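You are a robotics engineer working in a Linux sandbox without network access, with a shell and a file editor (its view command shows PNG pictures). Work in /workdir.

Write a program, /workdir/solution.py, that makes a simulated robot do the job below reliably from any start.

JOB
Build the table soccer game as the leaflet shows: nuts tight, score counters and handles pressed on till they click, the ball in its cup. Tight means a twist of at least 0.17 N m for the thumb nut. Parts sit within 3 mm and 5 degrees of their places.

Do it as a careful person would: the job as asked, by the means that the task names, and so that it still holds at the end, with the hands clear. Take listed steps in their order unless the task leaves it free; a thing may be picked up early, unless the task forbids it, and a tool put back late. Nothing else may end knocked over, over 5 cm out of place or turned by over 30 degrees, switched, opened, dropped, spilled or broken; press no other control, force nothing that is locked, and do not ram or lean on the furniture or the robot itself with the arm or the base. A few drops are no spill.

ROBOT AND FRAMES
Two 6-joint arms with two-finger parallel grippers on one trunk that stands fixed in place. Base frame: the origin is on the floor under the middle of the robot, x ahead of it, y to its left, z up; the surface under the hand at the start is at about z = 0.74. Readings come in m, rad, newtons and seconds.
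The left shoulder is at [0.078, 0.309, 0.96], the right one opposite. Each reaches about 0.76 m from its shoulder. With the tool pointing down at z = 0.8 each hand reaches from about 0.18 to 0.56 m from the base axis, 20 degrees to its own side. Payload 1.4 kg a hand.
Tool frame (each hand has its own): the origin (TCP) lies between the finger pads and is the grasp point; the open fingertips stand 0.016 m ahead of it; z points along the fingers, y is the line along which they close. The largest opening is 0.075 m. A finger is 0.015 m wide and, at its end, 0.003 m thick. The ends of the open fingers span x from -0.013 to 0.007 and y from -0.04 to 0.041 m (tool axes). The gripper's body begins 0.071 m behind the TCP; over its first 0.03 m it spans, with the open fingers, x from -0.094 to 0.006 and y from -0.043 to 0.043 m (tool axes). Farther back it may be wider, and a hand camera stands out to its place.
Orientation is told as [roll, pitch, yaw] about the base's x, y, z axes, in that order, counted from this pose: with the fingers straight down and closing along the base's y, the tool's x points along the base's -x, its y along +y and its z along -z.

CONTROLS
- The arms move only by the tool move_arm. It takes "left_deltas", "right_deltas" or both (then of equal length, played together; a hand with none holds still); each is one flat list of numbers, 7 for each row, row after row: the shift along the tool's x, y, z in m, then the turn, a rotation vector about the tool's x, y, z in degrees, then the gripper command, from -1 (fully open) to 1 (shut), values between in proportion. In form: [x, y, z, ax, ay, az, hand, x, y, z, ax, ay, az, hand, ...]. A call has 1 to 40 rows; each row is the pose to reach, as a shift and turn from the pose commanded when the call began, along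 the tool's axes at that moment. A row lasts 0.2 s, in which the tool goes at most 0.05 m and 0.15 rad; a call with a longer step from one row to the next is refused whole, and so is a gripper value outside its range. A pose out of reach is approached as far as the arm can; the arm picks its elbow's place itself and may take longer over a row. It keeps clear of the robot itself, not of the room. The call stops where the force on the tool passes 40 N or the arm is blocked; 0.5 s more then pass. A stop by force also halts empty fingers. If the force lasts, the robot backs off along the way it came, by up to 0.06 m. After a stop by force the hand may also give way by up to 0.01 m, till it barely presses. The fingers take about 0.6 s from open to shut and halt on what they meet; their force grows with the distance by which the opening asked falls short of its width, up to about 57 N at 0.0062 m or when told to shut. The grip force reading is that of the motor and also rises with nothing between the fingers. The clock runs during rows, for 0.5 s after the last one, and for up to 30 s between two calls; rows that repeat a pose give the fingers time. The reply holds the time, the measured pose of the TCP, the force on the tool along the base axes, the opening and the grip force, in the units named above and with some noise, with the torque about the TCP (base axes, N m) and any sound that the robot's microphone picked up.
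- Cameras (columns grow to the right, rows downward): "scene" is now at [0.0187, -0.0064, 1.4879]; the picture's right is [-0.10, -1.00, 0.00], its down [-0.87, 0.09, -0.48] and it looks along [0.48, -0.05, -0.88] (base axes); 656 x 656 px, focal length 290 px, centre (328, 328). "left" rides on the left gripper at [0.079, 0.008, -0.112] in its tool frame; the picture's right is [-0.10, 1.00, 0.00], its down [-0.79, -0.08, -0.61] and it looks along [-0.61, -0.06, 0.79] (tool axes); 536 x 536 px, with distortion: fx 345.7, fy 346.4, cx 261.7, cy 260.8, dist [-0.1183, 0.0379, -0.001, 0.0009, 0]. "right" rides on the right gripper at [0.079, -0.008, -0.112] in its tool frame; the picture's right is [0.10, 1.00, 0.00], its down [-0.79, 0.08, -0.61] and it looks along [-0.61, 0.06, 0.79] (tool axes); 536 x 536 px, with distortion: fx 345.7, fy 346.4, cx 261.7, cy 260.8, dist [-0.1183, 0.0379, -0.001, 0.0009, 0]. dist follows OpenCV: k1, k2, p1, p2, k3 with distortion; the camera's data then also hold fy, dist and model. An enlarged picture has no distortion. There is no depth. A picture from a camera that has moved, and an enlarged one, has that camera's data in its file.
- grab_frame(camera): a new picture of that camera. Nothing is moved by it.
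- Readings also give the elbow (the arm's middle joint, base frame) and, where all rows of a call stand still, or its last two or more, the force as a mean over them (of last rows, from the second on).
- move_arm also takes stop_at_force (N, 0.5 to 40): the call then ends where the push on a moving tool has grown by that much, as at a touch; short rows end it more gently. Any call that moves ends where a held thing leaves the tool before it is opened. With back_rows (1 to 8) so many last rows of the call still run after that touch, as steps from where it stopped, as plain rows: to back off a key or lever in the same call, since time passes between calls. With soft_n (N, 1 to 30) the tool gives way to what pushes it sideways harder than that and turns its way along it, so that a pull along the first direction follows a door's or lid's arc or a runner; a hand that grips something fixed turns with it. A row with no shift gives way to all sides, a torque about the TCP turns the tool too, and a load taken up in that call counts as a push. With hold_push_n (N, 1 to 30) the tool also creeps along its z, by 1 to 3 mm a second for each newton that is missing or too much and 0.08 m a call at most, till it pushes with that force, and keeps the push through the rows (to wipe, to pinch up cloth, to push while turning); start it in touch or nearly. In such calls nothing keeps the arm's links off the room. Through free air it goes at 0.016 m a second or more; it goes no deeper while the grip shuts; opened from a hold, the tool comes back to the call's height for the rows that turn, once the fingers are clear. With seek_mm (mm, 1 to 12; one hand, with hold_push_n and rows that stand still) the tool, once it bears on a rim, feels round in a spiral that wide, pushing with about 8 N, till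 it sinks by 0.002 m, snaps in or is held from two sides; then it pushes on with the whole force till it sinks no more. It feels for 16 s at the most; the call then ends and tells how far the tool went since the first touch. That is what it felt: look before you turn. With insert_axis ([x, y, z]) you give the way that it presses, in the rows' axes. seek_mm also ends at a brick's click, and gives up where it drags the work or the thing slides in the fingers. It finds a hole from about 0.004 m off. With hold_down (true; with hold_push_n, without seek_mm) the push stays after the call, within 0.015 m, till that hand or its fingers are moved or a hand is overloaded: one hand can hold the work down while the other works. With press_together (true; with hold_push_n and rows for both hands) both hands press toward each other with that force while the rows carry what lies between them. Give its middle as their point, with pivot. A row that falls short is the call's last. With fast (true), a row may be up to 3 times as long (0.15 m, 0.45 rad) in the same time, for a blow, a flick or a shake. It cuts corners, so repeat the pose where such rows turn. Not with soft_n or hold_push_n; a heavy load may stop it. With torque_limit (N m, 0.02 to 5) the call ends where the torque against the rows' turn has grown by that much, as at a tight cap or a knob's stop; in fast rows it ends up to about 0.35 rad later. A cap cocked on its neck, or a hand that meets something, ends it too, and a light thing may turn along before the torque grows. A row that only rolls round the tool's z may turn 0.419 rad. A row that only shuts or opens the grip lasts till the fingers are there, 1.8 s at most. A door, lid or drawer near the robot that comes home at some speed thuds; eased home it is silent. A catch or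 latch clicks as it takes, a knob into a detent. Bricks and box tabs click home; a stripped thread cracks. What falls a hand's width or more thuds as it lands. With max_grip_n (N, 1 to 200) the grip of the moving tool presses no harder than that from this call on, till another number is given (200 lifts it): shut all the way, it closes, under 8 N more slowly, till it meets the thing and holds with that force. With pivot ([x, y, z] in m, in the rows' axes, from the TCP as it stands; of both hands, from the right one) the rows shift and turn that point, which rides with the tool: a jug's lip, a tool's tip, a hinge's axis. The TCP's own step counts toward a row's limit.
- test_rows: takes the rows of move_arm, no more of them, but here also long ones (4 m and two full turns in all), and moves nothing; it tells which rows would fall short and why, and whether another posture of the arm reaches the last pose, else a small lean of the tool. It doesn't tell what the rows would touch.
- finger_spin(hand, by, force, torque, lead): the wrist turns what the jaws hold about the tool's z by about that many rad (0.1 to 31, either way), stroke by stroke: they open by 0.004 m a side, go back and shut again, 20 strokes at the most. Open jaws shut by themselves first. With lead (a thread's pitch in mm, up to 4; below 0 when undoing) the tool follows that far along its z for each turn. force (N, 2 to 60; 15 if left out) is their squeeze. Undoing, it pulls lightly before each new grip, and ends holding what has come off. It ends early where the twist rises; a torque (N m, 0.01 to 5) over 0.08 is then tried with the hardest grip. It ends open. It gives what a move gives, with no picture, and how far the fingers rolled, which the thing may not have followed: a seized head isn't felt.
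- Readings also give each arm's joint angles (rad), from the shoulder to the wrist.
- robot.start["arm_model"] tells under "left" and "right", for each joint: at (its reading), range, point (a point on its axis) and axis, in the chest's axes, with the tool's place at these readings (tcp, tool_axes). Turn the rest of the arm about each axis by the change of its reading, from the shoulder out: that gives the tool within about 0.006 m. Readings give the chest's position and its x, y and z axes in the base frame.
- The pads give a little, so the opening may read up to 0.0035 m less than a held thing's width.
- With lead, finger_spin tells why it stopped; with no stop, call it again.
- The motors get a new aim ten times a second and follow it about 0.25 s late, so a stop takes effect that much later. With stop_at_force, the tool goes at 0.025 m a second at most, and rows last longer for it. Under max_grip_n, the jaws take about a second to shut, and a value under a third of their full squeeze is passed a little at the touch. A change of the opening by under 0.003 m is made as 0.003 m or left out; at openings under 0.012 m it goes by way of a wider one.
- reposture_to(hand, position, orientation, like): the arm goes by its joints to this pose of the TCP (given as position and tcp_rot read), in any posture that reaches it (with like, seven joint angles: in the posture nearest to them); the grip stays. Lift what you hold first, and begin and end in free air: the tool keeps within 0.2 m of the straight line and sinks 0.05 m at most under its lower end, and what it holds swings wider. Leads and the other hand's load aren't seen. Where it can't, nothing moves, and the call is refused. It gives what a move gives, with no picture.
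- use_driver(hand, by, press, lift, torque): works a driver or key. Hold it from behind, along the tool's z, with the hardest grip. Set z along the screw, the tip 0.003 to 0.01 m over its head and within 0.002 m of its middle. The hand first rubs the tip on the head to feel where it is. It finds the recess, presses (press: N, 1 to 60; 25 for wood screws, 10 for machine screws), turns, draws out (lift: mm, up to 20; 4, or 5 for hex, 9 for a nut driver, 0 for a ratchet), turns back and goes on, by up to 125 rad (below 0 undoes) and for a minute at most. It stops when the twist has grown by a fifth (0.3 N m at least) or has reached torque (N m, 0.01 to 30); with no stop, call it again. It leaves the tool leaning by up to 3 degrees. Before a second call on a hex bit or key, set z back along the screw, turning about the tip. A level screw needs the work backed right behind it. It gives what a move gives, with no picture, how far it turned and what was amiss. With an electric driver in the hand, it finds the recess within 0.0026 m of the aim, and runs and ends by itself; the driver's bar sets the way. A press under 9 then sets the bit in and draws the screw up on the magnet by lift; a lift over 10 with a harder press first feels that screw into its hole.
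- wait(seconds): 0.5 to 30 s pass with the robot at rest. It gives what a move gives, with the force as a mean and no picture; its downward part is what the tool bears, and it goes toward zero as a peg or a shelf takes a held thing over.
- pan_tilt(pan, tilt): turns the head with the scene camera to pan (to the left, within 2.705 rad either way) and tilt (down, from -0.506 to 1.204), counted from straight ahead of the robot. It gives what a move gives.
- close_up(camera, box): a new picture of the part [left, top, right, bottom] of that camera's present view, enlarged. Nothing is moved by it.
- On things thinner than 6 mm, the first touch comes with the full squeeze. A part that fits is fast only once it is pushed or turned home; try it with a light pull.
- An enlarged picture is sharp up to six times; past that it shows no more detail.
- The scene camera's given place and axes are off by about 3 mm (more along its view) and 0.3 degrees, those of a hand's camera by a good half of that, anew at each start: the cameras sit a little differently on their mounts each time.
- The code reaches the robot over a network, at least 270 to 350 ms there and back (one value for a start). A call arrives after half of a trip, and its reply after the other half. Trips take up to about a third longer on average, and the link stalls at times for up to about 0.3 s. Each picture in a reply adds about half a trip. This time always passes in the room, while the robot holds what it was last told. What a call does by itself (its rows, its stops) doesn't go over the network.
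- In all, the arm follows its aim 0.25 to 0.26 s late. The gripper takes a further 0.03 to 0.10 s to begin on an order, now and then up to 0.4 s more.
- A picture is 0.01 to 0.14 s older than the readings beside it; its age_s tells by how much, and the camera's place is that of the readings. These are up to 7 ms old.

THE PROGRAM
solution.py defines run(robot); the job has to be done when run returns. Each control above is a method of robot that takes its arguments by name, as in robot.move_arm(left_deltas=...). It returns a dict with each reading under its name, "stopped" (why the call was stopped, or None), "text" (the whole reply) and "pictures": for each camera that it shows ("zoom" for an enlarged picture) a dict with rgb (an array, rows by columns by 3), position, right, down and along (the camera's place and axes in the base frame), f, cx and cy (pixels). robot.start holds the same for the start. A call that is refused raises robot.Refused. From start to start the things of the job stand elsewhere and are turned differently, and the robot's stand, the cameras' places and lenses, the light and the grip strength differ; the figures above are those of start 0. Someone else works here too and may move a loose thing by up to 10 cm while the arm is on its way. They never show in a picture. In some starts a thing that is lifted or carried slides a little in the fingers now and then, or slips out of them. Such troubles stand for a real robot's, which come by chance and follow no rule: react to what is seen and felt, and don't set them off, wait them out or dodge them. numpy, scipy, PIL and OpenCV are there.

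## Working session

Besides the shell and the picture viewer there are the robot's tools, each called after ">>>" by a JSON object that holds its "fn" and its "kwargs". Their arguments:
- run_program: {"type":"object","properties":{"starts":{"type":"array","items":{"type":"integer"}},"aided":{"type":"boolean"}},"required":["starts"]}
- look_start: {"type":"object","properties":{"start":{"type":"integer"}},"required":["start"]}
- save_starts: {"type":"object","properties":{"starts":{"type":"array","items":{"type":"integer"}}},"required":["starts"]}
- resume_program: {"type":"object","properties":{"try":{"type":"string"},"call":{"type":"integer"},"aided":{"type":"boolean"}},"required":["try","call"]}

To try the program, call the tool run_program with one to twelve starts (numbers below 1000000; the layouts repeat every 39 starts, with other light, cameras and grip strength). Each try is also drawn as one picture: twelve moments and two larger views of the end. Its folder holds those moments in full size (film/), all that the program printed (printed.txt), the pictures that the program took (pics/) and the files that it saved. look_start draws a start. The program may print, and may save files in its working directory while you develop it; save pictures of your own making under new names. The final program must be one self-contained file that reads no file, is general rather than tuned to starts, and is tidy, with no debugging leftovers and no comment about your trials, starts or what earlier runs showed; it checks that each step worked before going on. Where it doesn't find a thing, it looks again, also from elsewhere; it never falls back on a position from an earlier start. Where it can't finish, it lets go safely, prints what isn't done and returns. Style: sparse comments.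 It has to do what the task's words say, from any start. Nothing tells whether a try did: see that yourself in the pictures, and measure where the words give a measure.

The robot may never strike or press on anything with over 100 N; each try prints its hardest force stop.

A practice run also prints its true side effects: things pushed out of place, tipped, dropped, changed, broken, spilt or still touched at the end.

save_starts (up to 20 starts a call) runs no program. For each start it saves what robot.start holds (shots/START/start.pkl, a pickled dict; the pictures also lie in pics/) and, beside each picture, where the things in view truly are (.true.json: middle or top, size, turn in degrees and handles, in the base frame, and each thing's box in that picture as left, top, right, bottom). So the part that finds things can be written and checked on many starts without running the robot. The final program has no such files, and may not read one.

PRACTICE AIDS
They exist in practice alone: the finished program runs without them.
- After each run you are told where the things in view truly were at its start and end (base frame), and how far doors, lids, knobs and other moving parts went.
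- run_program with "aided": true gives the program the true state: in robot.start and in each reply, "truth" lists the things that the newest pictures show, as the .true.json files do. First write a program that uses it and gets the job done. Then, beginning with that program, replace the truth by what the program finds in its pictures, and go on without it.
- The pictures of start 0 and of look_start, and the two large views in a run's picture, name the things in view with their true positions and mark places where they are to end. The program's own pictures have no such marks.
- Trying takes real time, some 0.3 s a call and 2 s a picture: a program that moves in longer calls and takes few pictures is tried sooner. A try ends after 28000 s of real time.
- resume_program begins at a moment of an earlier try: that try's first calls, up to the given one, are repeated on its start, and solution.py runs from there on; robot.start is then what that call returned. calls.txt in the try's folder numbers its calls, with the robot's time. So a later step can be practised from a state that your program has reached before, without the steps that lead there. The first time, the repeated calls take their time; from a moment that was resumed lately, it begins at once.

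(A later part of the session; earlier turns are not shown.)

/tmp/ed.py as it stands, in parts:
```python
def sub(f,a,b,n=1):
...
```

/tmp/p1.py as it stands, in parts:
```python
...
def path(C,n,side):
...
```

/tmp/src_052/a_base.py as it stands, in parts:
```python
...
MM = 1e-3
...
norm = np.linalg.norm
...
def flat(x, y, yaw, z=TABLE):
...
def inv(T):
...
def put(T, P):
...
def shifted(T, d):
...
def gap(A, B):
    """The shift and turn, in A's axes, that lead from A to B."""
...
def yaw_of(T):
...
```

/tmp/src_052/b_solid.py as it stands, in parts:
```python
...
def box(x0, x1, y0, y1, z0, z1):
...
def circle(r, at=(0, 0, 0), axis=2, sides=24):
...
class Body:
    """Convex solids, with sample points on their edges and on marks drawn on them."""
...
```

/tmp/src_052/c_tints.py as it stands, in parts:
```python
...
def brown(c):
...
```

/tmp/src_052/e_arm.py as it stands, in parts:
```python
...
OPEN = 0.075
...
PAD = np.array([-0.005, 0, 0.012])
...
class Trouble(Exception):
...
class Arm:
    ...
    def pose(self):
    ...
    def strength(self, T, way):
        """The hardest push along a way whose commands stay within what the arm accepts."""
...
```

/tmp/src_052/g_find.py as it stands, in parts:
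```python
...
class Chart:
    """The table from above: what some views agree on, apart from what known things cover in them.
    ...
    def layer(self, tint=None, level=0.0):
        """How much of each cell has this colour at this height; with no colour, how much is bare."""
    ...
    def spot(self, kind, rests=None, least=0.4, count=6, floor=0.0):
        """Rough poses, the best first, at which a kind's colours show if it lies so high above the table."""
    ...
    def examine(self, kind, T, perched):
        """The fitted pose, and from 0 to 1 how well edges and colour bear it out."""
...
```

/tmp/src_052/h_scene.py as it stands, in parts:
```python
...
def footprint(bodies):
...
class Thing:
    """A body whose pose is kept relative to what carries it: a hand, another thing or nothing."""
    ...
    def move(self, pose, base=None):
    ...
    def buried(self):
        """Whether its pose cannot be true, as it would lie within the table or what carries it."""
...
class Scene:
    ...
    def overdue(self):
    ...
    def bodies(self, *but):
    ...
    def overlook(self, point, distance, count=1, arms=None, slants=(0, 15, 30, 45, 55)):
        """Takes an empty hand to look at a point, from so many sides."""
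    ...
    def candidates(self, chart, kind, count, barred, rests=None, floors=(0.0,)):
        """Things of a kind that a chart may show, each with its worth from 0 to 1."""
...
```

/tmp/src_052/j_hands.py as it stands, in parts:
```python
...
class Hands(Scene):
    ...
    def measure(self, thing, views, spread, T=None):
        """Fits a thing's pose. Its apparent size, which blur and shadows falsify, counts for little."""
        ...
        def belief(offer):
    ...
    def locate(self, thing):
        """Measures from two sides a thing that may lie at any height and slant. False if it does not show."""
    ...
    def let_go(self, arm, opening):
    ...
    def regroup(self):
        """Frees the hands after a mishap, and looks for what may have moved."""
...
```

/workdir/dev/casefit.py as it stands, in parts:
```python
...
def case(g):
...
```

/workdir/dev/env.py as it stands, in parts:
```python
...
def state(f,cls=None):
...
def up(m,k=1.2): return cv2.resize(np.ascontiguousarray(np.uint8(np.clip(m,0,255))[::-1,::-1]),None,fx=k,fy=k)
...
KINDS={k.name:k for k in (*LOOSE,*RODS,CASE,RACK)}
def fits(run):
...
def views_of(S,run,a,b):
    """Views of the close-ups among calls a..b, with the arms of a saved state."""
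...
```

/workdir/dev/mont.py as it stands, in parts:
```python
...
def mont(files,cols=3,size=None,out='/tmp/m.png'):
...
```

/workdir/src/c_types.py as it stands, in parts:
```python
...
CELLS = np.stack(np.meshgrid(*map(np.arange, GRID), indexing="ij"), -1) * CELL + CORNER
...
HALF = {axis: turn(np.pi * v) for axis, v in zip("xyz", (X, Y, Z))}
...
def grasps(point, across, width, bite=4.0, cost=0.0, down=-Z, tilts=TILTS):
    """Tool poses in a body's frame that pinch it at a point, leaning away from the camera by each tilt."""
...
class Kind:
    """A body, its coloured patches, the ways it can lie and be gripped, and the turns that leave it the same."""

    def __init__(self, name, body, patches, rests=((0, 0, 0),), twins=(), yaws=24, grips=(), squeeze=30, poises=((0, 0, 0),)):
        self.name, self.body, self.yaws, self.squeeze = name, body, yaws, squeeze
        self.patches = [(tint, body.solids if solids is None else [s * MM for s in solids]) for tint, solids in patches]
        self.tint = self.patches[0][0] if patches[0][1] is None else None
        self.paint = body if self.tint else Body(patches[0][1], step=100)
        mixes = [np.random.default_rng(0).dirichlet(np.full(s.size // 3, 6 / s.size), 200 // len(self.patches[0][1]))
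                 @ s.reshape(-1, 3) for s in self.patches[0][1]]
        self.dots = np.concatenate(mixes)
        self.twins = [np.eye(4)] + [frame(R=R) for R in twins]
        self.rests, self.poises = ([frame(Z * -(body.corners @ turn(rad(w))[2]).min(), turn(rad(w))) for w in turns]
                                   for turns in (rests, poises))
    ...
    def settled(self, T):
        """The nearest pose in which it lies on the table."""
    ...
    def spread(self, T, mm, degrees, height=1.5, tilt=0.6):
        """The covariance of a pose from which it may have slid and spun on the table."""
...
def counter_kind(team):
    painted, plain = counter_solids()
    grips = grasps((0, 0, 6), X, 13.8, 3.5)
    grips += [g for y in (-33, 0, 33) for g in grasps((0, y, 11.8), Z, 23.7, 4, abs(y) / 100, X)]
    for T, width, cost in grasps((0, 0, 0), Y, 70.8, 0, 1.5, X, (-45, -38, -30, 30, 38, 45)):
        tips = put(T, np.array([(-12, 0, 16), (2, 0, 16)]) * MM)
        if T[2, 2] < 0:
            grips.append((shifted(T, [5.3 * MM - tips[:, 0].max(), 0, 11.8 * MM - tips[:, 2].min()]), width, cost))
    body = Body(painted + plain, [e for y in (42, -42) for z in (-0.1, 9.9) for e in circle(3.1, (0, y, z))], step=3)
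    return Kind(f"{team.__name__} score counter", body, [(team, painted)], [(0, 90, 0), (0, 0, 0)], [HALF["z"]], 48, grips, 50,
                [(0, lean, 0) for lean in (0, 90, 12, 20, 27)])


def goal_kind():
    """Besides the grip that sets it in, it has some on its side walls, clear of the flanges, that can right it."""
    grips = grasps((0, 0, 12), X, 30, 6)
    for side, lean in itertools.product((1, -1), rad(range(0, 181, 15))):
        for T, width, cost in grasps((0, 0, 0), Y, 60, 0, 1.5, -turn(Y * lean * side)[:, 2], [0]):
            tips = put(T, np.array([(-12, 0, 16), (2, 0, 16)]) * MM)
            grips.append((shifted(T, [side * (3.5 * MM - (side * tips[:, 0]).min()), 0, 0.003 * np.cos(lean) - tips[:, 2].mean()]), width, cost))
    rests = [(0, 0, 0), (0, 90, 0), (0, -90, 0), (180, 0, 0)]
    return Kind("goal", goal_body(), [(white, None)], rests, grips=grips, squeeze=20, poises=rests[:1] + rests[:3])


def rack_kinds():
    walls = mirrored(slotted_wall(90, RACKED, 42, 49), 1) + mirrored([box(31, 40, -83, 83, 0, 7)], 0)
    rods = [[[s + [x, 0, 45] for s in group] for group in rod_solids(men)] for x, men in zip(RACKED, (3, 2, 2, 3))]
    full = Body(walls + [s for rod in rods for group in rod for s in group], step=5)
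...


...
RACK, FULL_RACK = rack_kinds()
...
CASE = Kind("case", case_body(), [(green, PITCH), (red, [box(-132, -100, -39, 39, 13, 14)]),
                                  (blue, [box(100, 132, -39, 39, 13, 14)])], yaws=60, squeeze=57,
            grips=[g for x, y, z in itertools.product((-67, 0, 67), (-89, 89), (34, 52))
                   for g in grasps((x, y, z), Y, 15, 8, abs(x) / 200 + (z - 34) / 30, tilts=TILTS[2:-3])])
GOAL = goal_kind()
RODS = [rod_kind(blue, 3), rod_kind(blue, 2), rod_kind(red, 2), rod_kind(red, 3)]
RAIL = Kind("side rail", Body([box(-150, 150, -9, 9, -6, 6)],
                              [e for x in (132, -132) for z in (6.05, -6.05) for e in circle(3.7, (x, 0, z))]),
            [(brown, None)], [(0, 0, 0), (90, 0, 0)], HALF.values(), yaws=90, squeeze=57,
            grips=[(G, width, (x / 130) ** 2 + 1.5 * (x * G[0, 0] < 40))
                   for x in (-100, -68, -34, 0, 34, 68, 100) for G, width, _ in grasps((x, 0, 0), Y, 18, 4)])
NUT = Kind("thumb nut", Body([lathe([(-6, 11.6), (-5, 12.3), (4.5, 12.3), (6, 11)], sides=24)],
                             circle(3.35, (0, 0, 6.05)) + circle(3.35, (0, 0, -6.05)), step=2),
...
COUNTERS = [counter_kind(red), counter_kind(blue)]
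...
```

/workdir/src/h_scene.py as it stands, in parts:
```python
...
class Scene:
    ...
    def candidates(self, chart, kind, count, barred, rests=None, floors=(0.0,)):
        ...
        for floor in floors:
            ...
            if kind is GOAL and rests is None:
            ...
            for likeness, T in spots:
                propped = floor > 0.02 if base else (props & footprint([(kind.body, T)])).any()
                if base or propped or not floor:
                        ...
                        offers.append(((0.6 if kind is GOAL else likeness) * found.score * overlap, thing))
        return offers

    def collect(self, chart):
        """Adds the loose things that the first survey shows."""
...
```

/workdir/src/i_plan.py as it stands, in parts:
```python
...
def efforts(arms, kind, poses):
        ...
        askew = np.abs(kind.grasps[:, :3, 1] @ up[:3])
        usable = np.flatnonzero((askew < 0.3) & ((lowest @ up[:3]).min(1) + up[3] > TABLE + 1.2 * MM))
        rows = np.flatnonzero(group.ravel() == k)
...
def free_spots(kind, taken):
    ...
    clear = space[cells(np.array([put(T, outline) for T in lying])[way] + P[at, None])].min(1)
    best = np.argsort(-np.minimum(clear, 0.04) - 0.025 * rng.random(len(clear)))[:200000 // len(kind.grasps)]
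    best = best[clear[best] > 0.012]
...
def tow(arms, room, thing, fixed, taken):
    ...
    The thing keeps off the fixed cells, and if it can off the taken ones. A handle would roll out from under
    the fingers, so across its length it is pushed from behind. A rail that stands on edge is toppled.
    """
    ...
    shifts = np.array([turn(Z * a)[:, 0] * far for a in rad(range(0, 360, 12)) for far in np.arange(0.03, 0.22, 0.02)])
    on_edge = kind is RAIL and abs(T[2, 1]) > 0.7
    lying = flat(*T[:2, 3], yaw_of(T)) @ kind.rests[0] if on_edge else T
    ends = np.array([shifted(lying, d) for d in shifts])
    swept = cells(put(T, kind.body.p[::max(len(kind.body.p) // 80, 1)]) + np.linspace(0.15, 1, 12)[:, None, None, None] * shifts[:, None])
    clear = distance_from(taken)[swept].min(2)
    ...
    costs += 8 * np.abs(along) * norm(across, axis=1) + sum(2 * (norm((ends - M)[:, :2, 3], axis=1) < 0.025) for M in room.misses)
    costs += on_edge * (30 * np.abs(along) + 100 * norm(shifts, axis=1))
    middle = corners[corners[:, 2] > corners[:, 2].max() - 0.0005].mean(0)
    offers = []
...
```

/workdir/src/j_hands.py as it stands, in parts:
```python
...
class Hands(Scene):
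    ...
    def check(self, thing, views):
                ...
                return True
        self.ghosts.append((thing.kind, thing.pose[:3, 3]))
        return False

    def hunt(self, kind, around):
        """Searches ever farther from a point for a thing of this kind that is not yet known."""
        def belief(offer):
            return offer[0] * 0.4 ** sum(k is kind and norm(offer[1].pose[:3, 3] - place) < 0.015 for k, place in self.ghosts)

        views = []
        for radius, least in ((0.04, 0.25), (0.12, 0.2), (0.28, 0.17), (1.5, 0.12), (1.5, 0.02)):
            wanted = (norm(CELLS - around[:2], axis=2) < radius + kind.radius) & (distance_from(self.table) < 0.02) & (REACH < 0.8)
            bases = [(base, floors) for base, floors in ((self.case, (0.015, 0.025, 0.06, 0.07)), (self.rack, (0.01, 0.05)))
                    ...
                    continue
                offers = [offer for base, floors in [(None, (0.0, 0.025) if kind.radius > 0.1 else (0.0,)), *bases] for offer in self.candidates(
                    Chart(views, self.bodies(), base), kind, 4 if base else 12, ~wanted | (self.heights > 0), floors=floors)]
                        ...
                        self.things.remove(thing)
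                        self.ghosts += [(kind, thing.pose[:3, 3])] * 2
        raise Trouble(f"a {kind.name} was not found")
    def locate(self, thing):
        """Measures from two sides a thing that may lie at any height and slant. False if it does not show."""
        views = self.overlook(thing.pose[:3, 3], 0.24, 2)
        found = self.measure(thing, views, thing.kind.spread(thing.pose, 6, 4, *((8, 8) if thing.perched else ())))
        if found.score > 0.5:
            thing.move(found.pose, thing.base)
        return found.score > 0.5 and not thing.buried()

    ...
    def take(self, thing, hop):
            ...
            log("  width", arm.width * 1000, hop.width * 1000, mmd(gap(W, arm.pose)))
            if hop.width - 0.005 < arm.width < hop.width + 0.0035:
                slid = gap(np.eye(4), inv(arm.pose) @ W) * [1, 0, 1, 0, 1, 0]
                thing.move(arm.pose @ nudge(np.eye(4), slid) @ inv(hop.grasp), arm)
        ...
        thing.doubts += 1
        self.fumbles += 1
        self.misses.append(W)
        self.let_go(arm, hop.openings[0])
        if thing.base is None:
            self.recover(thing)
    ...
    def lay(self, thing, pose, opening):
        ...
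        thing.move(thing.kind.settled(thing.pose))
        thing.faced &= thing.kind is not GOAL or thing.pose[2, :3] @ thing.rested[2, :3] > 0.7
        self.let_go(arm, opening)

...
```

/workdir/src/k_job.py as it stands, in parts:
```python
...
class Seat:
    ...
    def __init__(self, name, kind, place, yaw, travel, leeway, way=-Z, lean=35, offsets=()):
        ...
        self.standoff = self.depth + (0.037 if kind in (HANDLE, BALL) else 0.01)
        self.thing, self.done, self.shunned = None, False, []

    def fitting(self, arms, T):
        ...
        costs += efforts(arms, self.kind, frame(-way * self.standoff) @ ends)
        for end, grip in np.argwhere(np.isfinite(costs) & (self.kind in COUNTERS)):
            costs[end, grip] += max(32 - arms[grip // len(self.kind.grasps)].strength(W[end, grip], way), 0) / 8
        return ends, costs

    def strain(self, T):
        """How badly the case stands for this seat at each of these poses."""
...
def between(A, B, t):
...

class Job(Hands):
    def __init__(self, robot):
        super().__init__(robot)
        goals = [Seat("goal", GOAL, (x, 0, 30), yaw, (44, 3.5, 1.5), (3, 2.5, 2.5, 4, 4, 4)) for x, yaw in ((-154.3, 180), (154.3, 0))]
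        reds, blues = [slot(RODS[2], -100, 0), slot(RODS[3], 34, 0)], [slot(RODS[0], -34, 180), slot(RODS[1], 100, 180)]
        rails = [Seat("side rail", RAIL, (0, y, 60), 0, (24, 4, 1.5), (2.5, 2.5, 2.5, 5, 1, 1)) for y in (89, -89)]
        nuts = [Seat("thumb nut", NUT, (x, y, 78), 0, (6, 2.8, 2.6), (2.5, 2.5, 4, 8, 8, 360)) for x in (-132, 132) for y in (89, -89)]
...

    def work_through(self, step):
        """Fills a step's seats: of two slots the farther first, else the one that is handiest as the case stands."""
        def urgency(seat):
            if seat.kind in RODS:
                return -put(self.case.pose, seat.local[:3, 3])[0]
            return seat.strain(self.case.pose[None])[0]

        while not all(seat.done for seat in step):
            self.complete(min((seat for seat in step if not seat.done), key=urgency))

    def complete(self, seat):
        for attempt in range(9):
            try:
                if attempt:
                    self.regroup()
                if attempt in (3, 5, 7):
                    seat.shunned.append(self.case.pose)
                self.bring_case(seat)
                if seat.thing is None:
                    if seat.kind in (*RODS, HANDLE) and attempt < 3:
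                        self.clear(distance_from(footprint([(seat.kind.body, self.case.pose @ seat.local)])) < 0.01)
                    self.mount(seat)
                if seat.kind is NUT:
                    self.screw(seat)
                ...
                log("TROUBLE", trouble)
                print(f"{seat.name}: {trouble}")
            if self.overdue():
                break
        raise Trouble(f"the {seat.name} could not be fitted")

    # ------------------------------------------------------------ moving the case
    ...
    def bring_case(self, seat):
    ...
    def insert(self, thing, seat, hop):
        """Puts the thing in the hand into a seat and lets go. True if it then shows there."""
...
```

View /tmp/m.png

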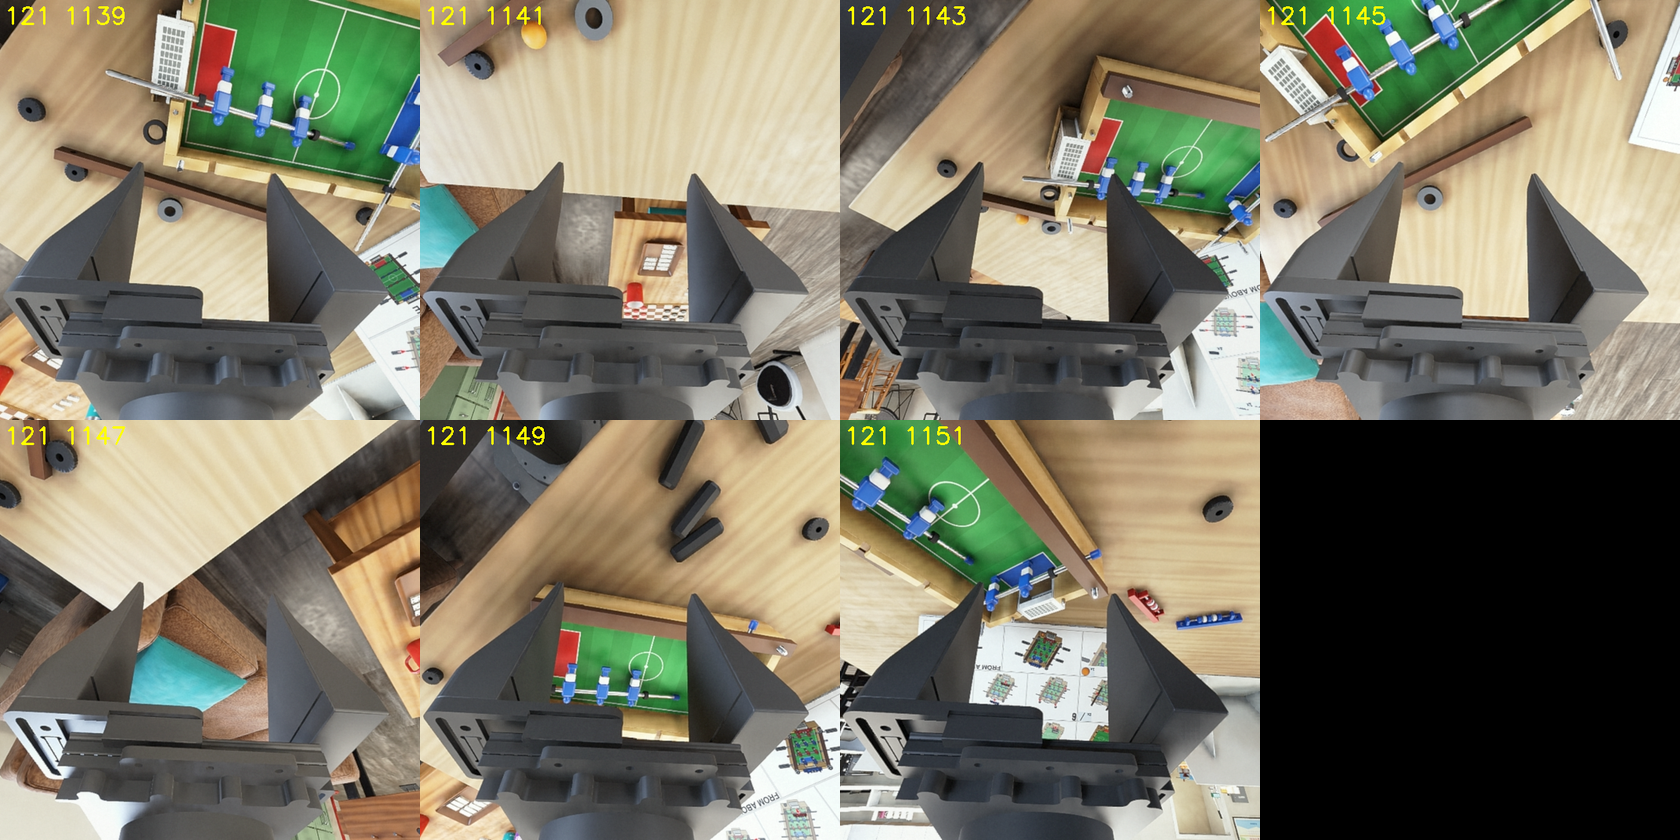

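```bash
cd /workdir; cat > /tmp/g2.py <<'E'
import sys; sys.path.insert(0,'/workdir/dev')
from env import *
np.set_printoptions(precision=2,suppress=True,linewidth=200)
def last(run,kind,n): return [r for r in fits(run) if r['kind']==kind and r['n']<=n][-1]
def scene(run,st,kind,n,near):
    S=state(f'{run}/{st}.pkl'); r=[r for r in fits(run) if r['n']<=n][-1]
    known=r['others']+[(r['kind'],r['pose'])]
    S.things=[Thing(KINDS[k],T) for k,T in known]; S.case=[t for t in S.things if t.kind is CASE][0]; S.rack=[t for t in S.things if t.kind is RACK][0]
    c=[t for t in S.things if t.kind.name==kind]; S.things.remove(min(c,key=lambda t:norm(t.pose[:2,3]-near)))
    return S
if __name__=='__main__':
    S=scene('052_start121','state1102','side rail',1130,[0.45,-0.25])
    V=views_of(S,'052_start121',1134,1160); print(len(V))
    ch=Chart(V,S.bodies())
    for sc,T in ch.spot(RAIL,None,0.2,6): print(round(float(sc),2),T[:3,3]*1000,np.degrees(yaw_of(T)),[ (round(f.score,2),round(o,2)) for f,o in [ch.examine(RAIL,T,False)]])
    L=ch.layer(brown,0.015); mont([up(np.dstack([L]*3)*255,2)[100:600,600:1100],np.uint8(V[0].image),np.uint8(np.dstack([brown(V[0].image)*ch.free[0]]*3)*255)],3,500)
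E
OMP_NUM_THREADS=1 python3 /tmp/g2.py; cat src/c_tints.py
```

```text
11
0.8 [ 455.  -277.5  749. ] 32.0 [(np.float64(0.66), np.float32(0.81))]
0.67 [ 452.5 -280.   746. ] 32.0 [(np.float64(0.32), np.float32(0.69))]
0.58 [ 540. -225.  749.] 32.0 [(np.float64(0.48), np.float32(0.6))]
0.48 [ 540. -225.  746.] 32.0 [(np.float64(0.24), np.float32(0.5))]
0.27 [ 275. -400.  749.] 36.0 [(np.float64(0.21), np.float32(0.41))]
0.27 [ 180. -360.  749.] 96.0 [(np.float64(0.07), np.float32(0.31))]
# ---------------------------------------------------------------- colours, each from 0 to 1

WOOD = np.float32([170, 141, 109])


def above(x, level, soft):
    return np.clip((x - level) / soft + 0.5, 0, 1)


def below(x, level, soft):
    return above(level, x, soft)


def ratios(c):
    r, g, b = np.moveaxis(np.float32(c) + 6, -1, 0)
    return np.log(r / g), np.log(g / b), np.maximum(np.maximum(r, g), b) - 6


def green(c):
    rg, gb, light = ratios(c)
    return below(rg, -0.2, 0.1) * above(gb, 0.1, 0.1) * above(light, 35, 10)


def red(c):
    rg, gb, light = ratios(c)
    return above(rg, 0.65, 0.2) * above(rg - 2 * gb, 0.2, 0.2) * above(light, 55, 20)


def blue(c):
    rg, gb, light = ratios(c)
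    return below(rg + gb, -0.4, 0.2) * below(gb, -0.2, 0.1) * above(light, 45, 20)


def dark(c):
    rg, gb, light = ratios(c)
    grey = below(np.abs(rg + gb), 0.3, 0.15) * below(np.abs(rg), 0.2, 0.1)
    return np.maximum(grey * below(light, 120, 30), below(light, 40, 16) * below(np.abs(rg), 0.3, 0.1))


def white(c):
    rg, gb, light = ratios(c)
    return above(light, 115, 40) * below(np.abs(rg + gb), 0.26, 0.12) * below(np.abs(rg), 0.17, 0.08)


def brown(c):
    rg, gb, light = ratios(c)
    return above(rg - gb, 0.03, 0.07) * above(rg, 0.18, 0.08) * below(rg, 0.7, 0.2) * below(light, 148, 24)


def orange(c):
    rg, gb, light = ratios(c)
    sunlit = above(gb - 2 * rg, 0.13, 0.12) * above(rg, 0, 0.06) * above(light, 168, 16)
    return np.maximum(above(gb, 0.82, 0.24) * above(rg, 0.2, 0.1) * above(light, 35, 15), sunlit)


def glare(c):
    rg, gb, light = ratios(c)
    return below(np.abs(rg + gb + 0.12), 0.3, 0.1) * below(np.abs(rg), 0.15, 0.08) * above(light, 90, 20)


def wood(c):
    rg, gb, light = ratios(c)
    hue = below(np.abs(rg - 0.17), 0.2, 0.05) * below(np.abs(gb - 0.24), 0.23, 0.05) * above(gb - rg, -0.06, 0.04)
    return hue * above(light, 85, 20)


def bare(raw, levelled):
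    (rg, gb, light), (raw_rg, raw_gb, raw_light) = ratios(levelled), ratios(raw)
    warm = raw_rg + raw_gb > np.interp(raw_light, (200, 235), (0.23, 0.08))
    return (np.abs(rg - 0.2) < 0.1) & (np.abs(gb - 0.28) < 0.15) & (light > 115) & warm & (raw_light > 90)
```

View /tmp/m.png

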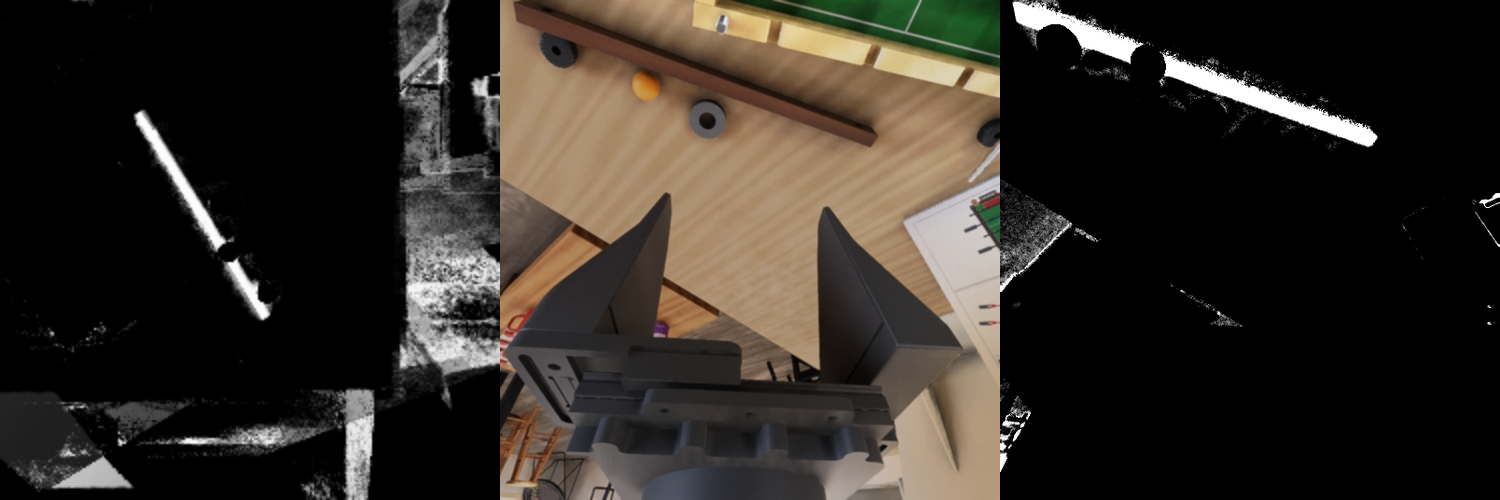

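```bash
cd /workdir; cat > /tmp/g3.py <<'E'
import sys; sys.path.insert(0,'/tmp')
from g2 import *
S=scene('052_start121','state1102','side rail',1130,[0.45,-0.25])
V=views_of(S,'052_start121',1134,1160)
for n in (3,6,11):
    ch=Chart(V[:n],S.bodies())
    O=S.candidates(ch,RAIL,12,norm(CELLS-[0.45,-0.28],axis=2)>0.2,floors=(0.0,0.025))
    for w,th in sorted(O,key=lambda o:-o[0]): print(n,round(w,2),th.pose[:3,3]*1000,th.pose[2,:3],th.perched)
    for sc,T in ch.spot(RAIL,None,0.4,3):
        f,o=ch.examine(RAIL,T,True); print('   ',round(float(sc),2),T[:3,3]*1000,'->',f.pose[:3,3]*1000,f.pose[2,:3],round(f.score,2),round(o,2),Thing(RAIL,f.pose).perched,Thing(RAIL,f.pose).buried())
print([(t.kind.name,np.round(t.pose[:3,3]*1000)) for t in S.things if t.kind is RAIL])
E
OMP_NUM_THREADS=1 python3 /tmp/g3.py; python3 /tmp/c1.py 052_start121 1129 1140 | cut -c1-150
```

```text
    0.82 [ 455.  -277.5  749. ] -> [ 453.45 -282.78  738.16] [-0.03  1.   -0.  ] 0.59 0.82 True True
    0.68 [ 455.  -277.5  746. ] -> [ 454.14 -285.32  735.84] [-0.06  0.15  0.99] 0.38 0.71 True True
    0.59 [ 542.5 -222.5  749. ] -> [ 546.97 -229.67  733.61] [0.01 0.94 0.35] 0.63 0.69 True True
    0.8 [ 452.5 -280.   749. ] -> [ 453.68 -287.14  735.87] [-0.02  0.96  0.29] 0.73 0.77 True True
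    0.67 [ 452.5 -280.   746. ] -> [ 449.15 -288.76  729.13] [-0.02 -0.23  0.97] 0.58 0.78 True True
    0.58 [ 540. -225.  749.] -> [ 544.14 -231.55  733.5 ] [-0.03  0.96  0.28] 0.56 0.63 True True
    0.8 [ 455.  -277.5  749. ] -> [ 451.74 -285.12  734.63] [-0.02  1.   -0.02] 0.71 0.8 True True
    0.67 [ 452.5 -280.   746. ] -> [ 449.15 -288.76  729.13] [-0.02 -0.23  0.97] 0.58 0.78 True True
    0.58 [ 540. -225.  749.] -> [ 544.14 -231.55  733.5 ] [-0.03  0.96  0.28] 0.56 0.63 True True
[('side rail', array([414., -19., 804.]))]
1129 close_up right 1199_zoom.png
1130 2384.6 move right 17 g1.00 {} [ 436. -256.  771.] [ 10.  -5. -22.] F [-0.5, -0.2, 2.1] w 0.0 42.9  
1131 2386.6 move right 6 g1.00 {} [ 436. -260.  771.] [ 10.  -5. -22.] F [-3.3, 2.4, 5.8] w 0.0 43.0  
1132 2388.8 move right 7 g1.00 {} [ 446. -284.  771.] [ 10.  -6. -22.] F [-2.7, 2.2, 4.8] w 0.0 43.3  
1133 2390.1 move right 2 g1.00 {} [ 447. -283.  772.] [ 11.  -5. -22.] F [-2.2, -0.2, 0.7] w 0.0 43.0  
1134 2391.0 move right 1 g1.00 {} [ 447. -283.  772.] [ 11.  -5. -22.] F [-1.9, 1.1, 0.3] w 0.0 42.6  
1135 2392.8 move right 5 g1.00 {} [ 449. -282.  807.] [ 11.  -6. -22.] F [-0.7, -0.6, -1.0] w 0.0 42.5  
1136 2396.3 move right 13 g-1.00 {} [ 471. -273.  916.] [ -2.  -6. -51.] F [-2.6, -0.1, -0.6] w 0.0751 0.1  
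1137 close_up right 1207_zoom.png
1138 2398.9 move right 7 g-1.00 {} [ 416. -216.  919.] [ -5.  14. -52.] F [0.6, 0.0, 0.1] w 0.0751 0.0  
1139 close_up right 1209_zoom.png
1140 2402.6 move right 12 g-1.00 {} [ 500. -368.  920.] [ -3.  -8. -95.] F [-2.8, 0.7, -1.8] w 0.0751 0.1  
```

```bash
cd /workdir; python3 - <<'E'
import sys; sys.path.insert(0,'/tmp')
from ed import *
# 1 candidates
between('h_scene','''                propped = floor > 0.02 if base else''','''        return offers

    def collect''','''                touches = (props & footprint([(kind.body, T)])).any()
                for propped in [floor > 0.02] if base else [False] * (not floor) + [True] * int(touches):
                    found, overlap = chart.examine(kind, T, propped)
                    thing = Thing(kind, found.pose if base or propped else kind.settled(found.pose), base)
                    if found.score > (0.45 if base else 0.3) and overlap > 0.43 and thing.perched >= propped and not thing.buried():
                        offers.append(((0.6 if kind is GOAL else likeness) * found.score * overlap, thing))
''')
sub('j_hands','''        views = self.overlook(thing.pose[:3, 3], 0.24, 2)
        found = self.measure(thing, views, thing.kind.spread(thing.pose, 6, 4, *((8, 8) if thing.perched else ())))
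        if found.score > 0.5:
            thing.move(found.pose, thing.base)
''','''        views, spread = self.overlook(thing.pose[:3, 3], 0.24, 2), thing.kind.spread(thing.pose, 6, 4, *((8, 8) if thing.perched else ()))
        found = max((self.measure(thing, order, spread) for order in (views, views[::-1])), key=lambda found: found.score)
        lying = thing.kind.settled(found.pose)
        if found.score > 0.5:
            thing.move(found.pose if thing.base or found.pose[2, 3] > lying[2, 3] else lying, thing.base)
''')
# 2 ghosts
sub('j_hands','''        self.ghosts.append((thing.kind, thing.pose[:3, 3]))
        return False
''','''        if found.shown > 0.2:
            self.ghosts.append((thing.kind, thing.pose))
        return False
''')
sub('j_hands','''        def belief(offer):
            return offer[0] * 0.4 ** sum(k is kind and norm(offer[1].pose[:3, 3] - place) < 0.015 for k, place in self.ghosts)
''','''        def belief(offer):
            """Its worth, less for each time that such a thing was wrongly supposed there, above all lying the same way."""
            worth, thing = offer
            near = [T for k, T in self.ghosts if k is kind and norm((thing.pose - T)[:3, 3]) < 0.015]
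            return worth * np.prod([0.4 if min(norm(gap(T @ S, thing.pose)[3:]) for S in kind.twins) < 0.5 else 0.85 for T in near])
''')
sub('j_hands','self.ghosts += [(kind, thing.pose[:3, 3])] * 2','self.ghosts += [(kind, thing.pose)] * 2')
sub('j_hands','''(0.0, 0.025) if kind.radius > 0.1 else (0.0,))''','''(0.0, 0.025 if kind.radius > 0.1 else 0.01))''')
sub('j_hands','''        self.fumbles += 1
        self.misses.append(W)
''','''        self.fumbles += 1
        self.misses.append(W)
        self.ghosts.append((thing.kind, thing.pose))
''')
# 3 goal flanges
sub('j_hands','''            if hop.width - 0.005 < arm.width < hop.width + 0.0035:
''','''            flanges = 0.012 * (thing.kind is GOAL and hop.width > 0.05)
            if hop.width - 0.005 < arm.width < hop.width + flanges + 0.0035:
''')
sub('j_hands','''thing.rested[2, :3] > 0.7
        self.let_go(arm, opening)''','''thing.rested[2, :3] > 0.7
        self.let_go(arm, np.clip(arm.width + 0.006, opening, OPEN))''')
sub('c_types','side * (3.5 * MM - (side','side * (5 * MM - (side')
# 4 rail on edge
between('c_types','RAIL = Kind("side rail"','NUT = Kind','''RAIL = rail_kind()
''')
sub('c_types','''def rack_kinds():''','''def rail_kind():
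    """One that stands on edge is gripped by its faces, and set down leaning so far that it falls flat."""
    grips = [(G, width, (x / 130) ** 2 + 1.5 * (x * G[0, 0] < 40))
             for x in (-100, -68, -34, 0, 34, 68, 100) for G, width, _ in grasps((x, 0, 0), Y, 18, 4)]
    grips += [g for x in (-60, 0, 60) for side in (1, -1) for g in grasps((x, 9 * side, 0), Z, 12, 7, abs(x) / 50, -side * Y, (-25, -7, 0, 15, 28))]
    body = Body([box(-150, 150, -9, 9, -6, 6)], [e for x in (132, -132) for z in (6.05, -6.05) for e in circle(3.7, (x, 0, z))])
    return Kind("side rail", body, [(brown, None)], [(0, 0, 0), (90, 0, 0)], HALF.values(), 90, grips, 57,
                [(roll, 0, 0) for roll in (0, 0, 0, 0, 0, 0, 42, -42)], 0.75)


def rack_kinds():''')
sub('c_types','''    """A body, its coloured patches, the ways it can lie and be gripped, and the turns that leave it the same."""

    def __init__(self, name, body, patches, rests=((0, 0, 0),), twins=(), yaws=24, grips=(), squeeze=30, poises=((0, 0, 0),)):
        self.name, self.body, self.yaws, self.squeeze = name, body, yaws, squeeze
''','''    """A body, its coloured patches, the ways it can lie (rests), be let go (poises) and be gripped, and the turns that
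    leave it the same (twins). The line along which the fingers close on it may rise by no more than the slope."""

    def __init__(self, name, body, patches, rests=((0, 0, 0),), twins=(), yaws=24, grips=(), squeeze=30, poises=((0, 0, 0),), slope=0.3):
        self.name, self.body, self.yaws, self.squeeze, self.slope = name, body, yaws, squeeze, slope
''')
sub('i_plan','(askew < 0.3) &','(askew < kind.slope) &')
sub('i_plan','''    on_edge = kind is RAIL and abs(T[2, 1]) > 0.7
    lying = flat(*T[:2, 3], yaw_of(T)) @ kind.rests[0] if on_edge else T
    ends = np.array([shifted(lying, d) for d in shifts])
''','''    ends = np.array([shifted(T, d) for d in shifts])
''')
sub('i_plan','''    costs += on_edge * (30 * np.abs(along) + 100 * norm(shifts, axis=1))
''','')
sub('i_plan',' A rail that stands on edge is toppled.','')
sub('i_plan','[:200000 // len(kind.grasps)]','[:250000 // len(kind.grasps)]')
# 5 seats in turn
between('k_job','''    def work_through(self, step):''','''                self.bring_case(seat)
                if seat.thing is None:''','''    def work_through(self, step):
        """Fills a step's seats: of two slots the farther first, else the handiest. One that keeps failing has to wait."""
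        def urgency(seat):
            if seat.kind in RODS:
                return seat.failures, -put(self.case.pose, seat.local[:3, 3])[0]
            return seat.failures, seat.strain(self.case.pose[None])[0]

        while not all(seat.done for seat in step):
            seat = min((seat for seat in step if not seat.done), key=urgency)
            if seat.failures > 8 or self.overdue():
                raise Trouble(f"the {seat.name} could not be fitted")
            self.complete(seat)

    def complete(self, seat):
        """Has up to three goes at a seat."""
        for _ in range(3):
            try:
                if self.upset:
                    self.regroup()
                    self.upset = False
                if seat.failures in (3, 5, 7):
                    seat.shunned.append(self.case.pose)
''')
sub('k_job','and attempt < 3:','and seat.failures < 3:')
sub('k_job','''                print(f"{seat.name}: {trouble}")
            if self.overdue():
                break
        raise Trouble(f"the {seat.name} could not be fitted")
''','''                print(f"{seat.name}: {trouble}")
                seat.failures, self.upset = seat.failures + 1, True
''')
sub('k_job','self.thing, self.done, self.shunned = None, False, []','self.thing, self.done, self.failures, self.shunned = None, False, 0, []')
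sub('k_job','''class Job(Hands):
''','''class Job(Hands):
    """The leaflet's steps, and how each kind of part is fitted."""

    upset = False

''')
# 6 counters
sub('c_types','''    grips = grasps((0, 0, 6), X, 13.8, 3.5)
''','''    grips = [g for y in (0, -36, 36) for g in grasps((0, y, 6), X, 13.8, 3.5, abs(y) / 15)]
''')
sub('k_job','''        for end, grip in np.argwhere(np.isfinite(costs) & (self.kind in COUNTERS)):
''','''        if self.kind in COUNTERS:
            costs[:, np.tile(np.abs(put(self.kind.grasps[0], PAD)[1]) > 0.02, len(arms))] = np.inf
        for end, grip in np.argwhere(np.isfinite(costs) & (self.kind in COUNTERS)):
''')
sub('k_job','''        if self.kind in COUNTERS:
            costs[:, np.tile(np.abs(put(self.kind.grasps[0], PAD)[1]) > 0.02, len(arms))] = np.inf
        for end, grip in np.argwhere(np.isfinite(costs) & (self.kind in COUNTERS)):
            costs[end, grip] += max(32 - arms[grip // len(self.kind.grasps)].strength(W[end, grip], way), 0) / 8
''','''        for end, grip in np.argwhere(np.isfinite(costs) & (self.kind in COUNTERS)):
            central = abs((inv(ends[end]) @ W[end, grip])[1, 3]) < 0.02
            costs[end, grip] += max(32 - arms[grip // len(self.kind.grasps)].strength(W[end, grip], way), 0) / 8 if central else np.inf
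''')
E
grep -n "def between" -A8 /tmp/ed.py; sed -n 95,140p src/k_job.py; OMP_NUM_THREADS=1 python3 /tmp/g3.py | grep -v '^    '; OMP_NUM_THREADS=1 python3 /tmp/g1.py | grep -v '^     '
```

```text
4:def between(f,a,b,new):
5-    f=f if '/' in f else 'src/'+f+'.py'
6-    s=open(f).read(); assert s.count(a)==1,(f,a,s.count(a)); i=s.index(a); j=s.index(b,i) if b else len(s); open(f,'w').write(s[:i]+new+s[j:])

    def build(self):
        self.survey()
        checkpoint(self, True)
        for step in self.steps:
            self.work_through(step)

    def work_through(self, step):
        """Fills a step's seats: of two slots the farther first, else the handiest. One that keeps failing has to wait."""
        def urgency(seat):
            if seat.kind in RODS:
                return seat.failures, -put(self.case.pose, seat.local[:3, 3])[0]
            return seat.failures, seat.strain(self.case.pose[None])[0]

        while not all(seat.done for seat in step):
            seat = min((seat for seat in step if not seat.done), key=urgency)
            if seat.failures > 8 or self.overdue():
                raise Trouble(f"the {seat.name} could not be fitted")
            self.complete(seat)

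    def complete(self, seat):
        """Has up to three goes at a seat."""
        for _ in range(3):
            try:
                if self.upset:
                    self.regroup()
                    self.upset = False
                if seat.failures in (3, 5, 7):
                    seat.shunned.append(self.case.pose)
                self.bring_case(seat)
                if seat.thing is None:
                    if seat.kind in (*RODS, HANDLE) and seat.failures < 3:
                        self.clear(distance_from(footprint([(seat.kind.body, self.case.pose @ seat.local)])) < 0.01)
                    self.mount(seat)
                if seat.kind is NUT:
                    self.screw(seat)
                if seat.kind is HANDLE:
                    self.clamp(seat)
                    self.centre(seat)
                seat.done = True
                log("DONE", seat.name)
                checkpoint(self)
                return
            except Trouble as trouble:
                log("TROUBLE", trouble)
                print(f"{seat.name}: {trouble}")
3 0.39 [ 453.03 -281.52  749.  ] [0. 1. 0.] False
3 0.18 [ 543.91 -224.51  749.  ] [0. 1. 0.] False
6 0.42 [ 452.93 -282.78  749.  ] [0. 1. 0.] False
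6 0.17 [ 541.76 -227.61  749.  ] [0. 1. 0.] False
6 0.15 [ 450.5  -282.21  746.  ] [0. 0. 1.] False
11 0.43 [ 453.04 -282.67  749.  ] [0. 1. 0.] False
11 0.17 [ 541.76 -227.61  749.  ] [0. 1. 0.] False
11 0.15 [ 450.5  -282.21  746.  ] [0. 0. 1.] False
[('side rail', array([414., -19., 804.]))]
052_start121 red attack rod [445.8  447.83 800.86] up [-0.43 -0.04  0.9 ] case [ 382.54 -171.53] 32.86397849014382
  grips 400 reachable 6 free 3
route red attack rod 1 hops 15.6 left 42 checks [ 411.1  -153.08] tilts 38.0 35.0
  hop ('left', np.int64(-3), 15.6, array([ -5.38, -15.46,   9.31]), np.float64(0.006)) 0.1
052_start121 blue attack rod [ 379.87 -215.67  780.81] up [0.9  0.21 0.39] case [ 416.89 -154.74] 31.76554192165376
  grips 400 reachable 10 free 10
route blue attack rod 1 hops 10.7 right 10 checks [ 387.98 -172.64] tilts 8.0 7.0
  hop ('right', np.int64(-5), 10.7, array([10.93, 28.21,  6.31]), np.float64(0.006)) 0.1
052_start122 red attack rod [483.64 427.11 773.3 ] up [ 0.41 -0.15  0.9 ] case [ 359.28 -159.43] 11.491956135918583
  grips 400 reachable 6 free 0
  hop None 0.2
052_start123 red defense rod [489.24 -36.82 792.88] up [-0.25  0.1   0.96] case [ 434.39 -149.51] 26.45727805180586
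  grips 544 reachable 38 free 20
route red defense rod 1 hops 14.3 right 96 checks [ 344.86 -194.07] tilts 16.0 0.0
  hop ('right', np.int64(-4), 14.3, array([-6.25, 42.  , 10.83]), np.float64(0.006)) 0.1
052_start129 red score counter [ 317.41 -136.66  781.28] up [ 0.07 -0.35  0.93] case [ 451.3  -122.05] 17.88735466952459
  grips 300 reachable 43 free 3
route red score counter 2 hops 10.1 right 130 checks [ 385. -330.] tilts 7.0 15.0
  hop ('right', np.int64(1437), 10.1, array([ 0.  , 40.23, 21.06]), np.float64(0.013800000000000002)) 0.7
```

```bash
cd /workdir; cat > /tmp/g4.py <<'E'
import sys; sys.path.insert(0,'/tmp')
from g2 import *
def show(run,st,kind,n,near,a,b,la,lb):
    S=scene(run,st,kind,n,near); K=KINDS[kind]
    V=views_of(S,run,a,b); L=views_of(S,run,la,lb); t=time.time()
    bases=[(None,(0.0,0.01)),(S.case,(0.015,0.025,0.06,0.07))]
    O=[o for base,fl in bases for o in S.candidates(Chart(V,S.bodies(),base),K,4 if base else 12,norm(CELLS-near,axis=2)>0.09,floors=fl)]
    print(run,len(V),'views',round(time.time()-t,1))
    S.overlook=lambda *a,**k:L
    globals()['log']=lambda *a:None
    for w,th in sorted(O,key=lambda o:-o[0])[:7]:
        print('  ',round(w,2),th.pose[:3,3]*1000,'up',th.pose[2,:3],'z axis',th.pose[:3,2],th.perched)
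        S.things.append(th); print('        ->',S.locate(th),th.pose[:3,3]*1000,th.pose[2,:3]); S.things.remove(th)
show('052_start122','state0091','goal',192,[0.34,-0.38],199,205,217,219)
show('052_start122','state0091','goal',192,[0.34,-0.38],199,215,217,219)
show('052_start126','state0061' if os.path.exists('runs/052_start126/state0061.pkl') else sorted(glob.glob('runs/052_start126/state*'))[0].split('/')[-1][:-4],'goal',79,[0.44,-0.13],84,91,93,95)
E
OMP_NUM_THREADS=1 python3 /tmp/g4.py
```

```text
052_start122 3 views 4.2
   0.27 [ 336.27 -384.26  767.67] up [-0.02  0.2  -0.98] z axis [ 0.17  0.1  -0.98] True
  fit goal [-0.6   0.31  5.19  0.87 -5.92 -0.97] 0.61 = 0.37 1 86
  fit goal [-0.46  0.2   5.17  0.86 -5.92 -0.96] 0.61 = 0.37 1 86
        -> True [ 337.6  -383.98  762.65] [-0.13  0.18 -0.97]
   0.23 [ 336.35 -384.2   767.84] up [-0.94 -0.2   0.27] z axis [-0.63  0.73  0.27] True
  fit goal [-2.32  0.09 -2.37  0.27 12.67  2.04] 0.27 = 0.35 0.2 112
  fit goal [-2.43  0.07 -2.33  0.27 12.68  2.04] 0.26 = 0.35 0.2 112
        -> False [ 336.35 -384.2   767.84] [-0.94 -0.2   0.27]
   0.09 [ 336.48 -381.99  760.  ] up [0. 0. 1.] z axis [0. 0. 1.] False
  fit goal [-0.52  2.73  1.74 -0.33  0.03 -2.84] 0.47 = 0.28 0.79 58
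  fit goal [-1.75  1.84  1.82 -0.25  0.09 -2.67] 0.22 = 0.28 0.18 58
        -> False [ 336.48 -381.99  760.  ] [0. 0. 1.]
052_start122 8 views 5.3
   0.43 [ 335.54 -382.03  765.55] up [ 0.08 -0.19  0.98] z axis [-0.09 -0.18  0.98] True
  fit goal [ 0.24  0.47  3.43  0.04  1.49 -0.76] 0.78 = 0.49 1.24 114
  fit goal [ 0.15  0.4   3.45  0.04  1.49 -0.76] 0.85 = 0.49 1.47 114
        -> True [ 334.81 -382.78  768.87] [ 0.06 -0.18  0.98]
   0.22 [ 336.34 -384.    767.12] up [-0.02  0.2  -0.98] z axis [ 0.17  0.1  -0.98] True
  fit goal [-0.76  0.21  4.67  0.79 -5.9  -0.84] 0.61 = 0.37 1 86
  fit goal [-0.63  0.11  4.66  0.79 -5.9  -0.83] 0.61 = 0.37 1 86
        -> True [ 337.61 -383.97  762.58] [-0.13  0.18 -0.97]
   0.2 [ 333.48 -380.36  768.59] up [-0.98  0.18  0.03] z axis [ 0.6  -0.8   0.03] True
  fit goal [ -0.18  -0.26   3.    -0.59 -12.61  -0.19] 0.14 = 0.26 0.07 78
  fit goal [ -0.29  -0.28   2.96  -0.59 -12.61  -0.2 ] 0.12 = 0.26 0.06 78
        -> False [ 333.48 -380.36  768.59] [-0.98  0.18  0.03]
   0.19 [ 336.34 -384.05  766.81] up [-0.95 -0.2   0.25] z axis [-0.63  0.73  0.25] True
  fit goal [-3.25 -0.02 -2.27  0.27 12.04  1.9 ] 0.27 = 0.35 0.2 112
  fit goal [-3.39 -0.05 -2.24  0.27 12.05  1.88] 0.26 = 0.35 0.2 112
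        -> False [ 336.34 -384.05  766.81] [-0.95 -0.2   0.25]
   0.09 [ 333.18 -385.47  760.  ] up [0. 0. 1.] z axis [0. 0. 1.] False
  fit goal [-0.07  1.45  2.73  0.86  0.24 -2.26] 0.54 = 0.37 0.79 82
  fit goal [ 2.02  3.13  3.14  0.87  0.23 -2.38] 0.44 = 0.36 0.54 81
        -> True [ 334.27 -384.51  762.73] [-0.    0.01  1.  ]
052_start126 3 views 6.8
   0.46 [ 439.66 -130.66  765.91] up [-1.    0.01 -0.01] z axis [ 0.13 -0.99 -0.01] True
  fit goal [-2.41 -2.07  2.43  0.01  0.37 -0.87] 0.76 = 0.67 0.85 177
  fit goal [-2.31 -2.02  2.29  0.01  0.37 -0.87] 1.01 = 0.67 1.52 178
        -> True [ 437.93 -133.21  768.19] [-1.   -0.01 -0.01]
   0.41 [ 439.69 -132.38  767.18] up [ 1.   -0.04 -0.01] z axis [ 0.13 -0.99 -0.01] True
  fit goal [ 5.81  2.23  2.87  0.21 -0.64 -2.87] 0.25 = 0.64 0.1 135
  fit goal [ 5.74  2.14  2.63  0.21 -0.64 -2.87] 0.99 = 0.64 1.52 135
        -> True [ 437.7  -135.33  772.81] [ 1.    0.01 -0.02]
   0.39 [ 438.68 -132.9   768.4 ] up [ 1.   -0.01 -0.  ] z axis [ 0.13 -0.99 -0.  ] True
  fit goal [ 4.6   1.34  2.5   0.03 -0.79 -1.44] 0.25 = 0.64 0.1 135
  fit goal [ 4.54  1.26  2.31  0.03 -0.79 -1.44] 0.99 = 0.64 1.52 135
        -> True [ 437.68 -135.38  772.92] [ 1.    0.01 -0.02]
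   0.3 [ 439.14 -132.85  767.39] up [-1.   -0.01  0.09] z axis [-0.17  0.98  0.09] True
  fit goal [-5.8   1.93 -1.9   2.49  5.72  2.01] 0.69 = 0.53 0.89 146
  fit goal [-5.73  1.83 -1.69  2.5   5.72  2.01] 0.37 = 0.53 0.26 146
        -> True [ 437.58 -135.6   772.95] [-1.    0.02 -0.01]
   0.29 [ 437.36 -138.96  772.89] up [ 1.    0.02 -0.02] z axis [-0.16  0.99 -0.02] True
  fit goal [-0.1   0.9   4.23 -1.4   5.76  1.32] 0.24 = 0.63 0.09 147
  fit goal [ 0.09  0.86  4.13 -1.4   5.76  1.32] 0.22 = 0.64 0.08 147
        -> False [ 437.36 -138.96  772.89] [ 1.    0.02 -0.02]
   0.29 [ 438.23 -138.3   770.58] up [ 1.    0.01 -0.  ] z axis [-0.15  0.99 -0.  ] True
  fit goal [ 1.92 -0.06  3.68 -0.89  4.8   0.53] 0.24 = 0.63 0.09 147
  fit goal [ 2.11 -0.06  3.66 -0.89  4.8   0.53] 0.22 = 0.63 0.07 147
        -> False [ 438.23 -138.3   770.58] [ 1.    0.01 -0.  ]
```

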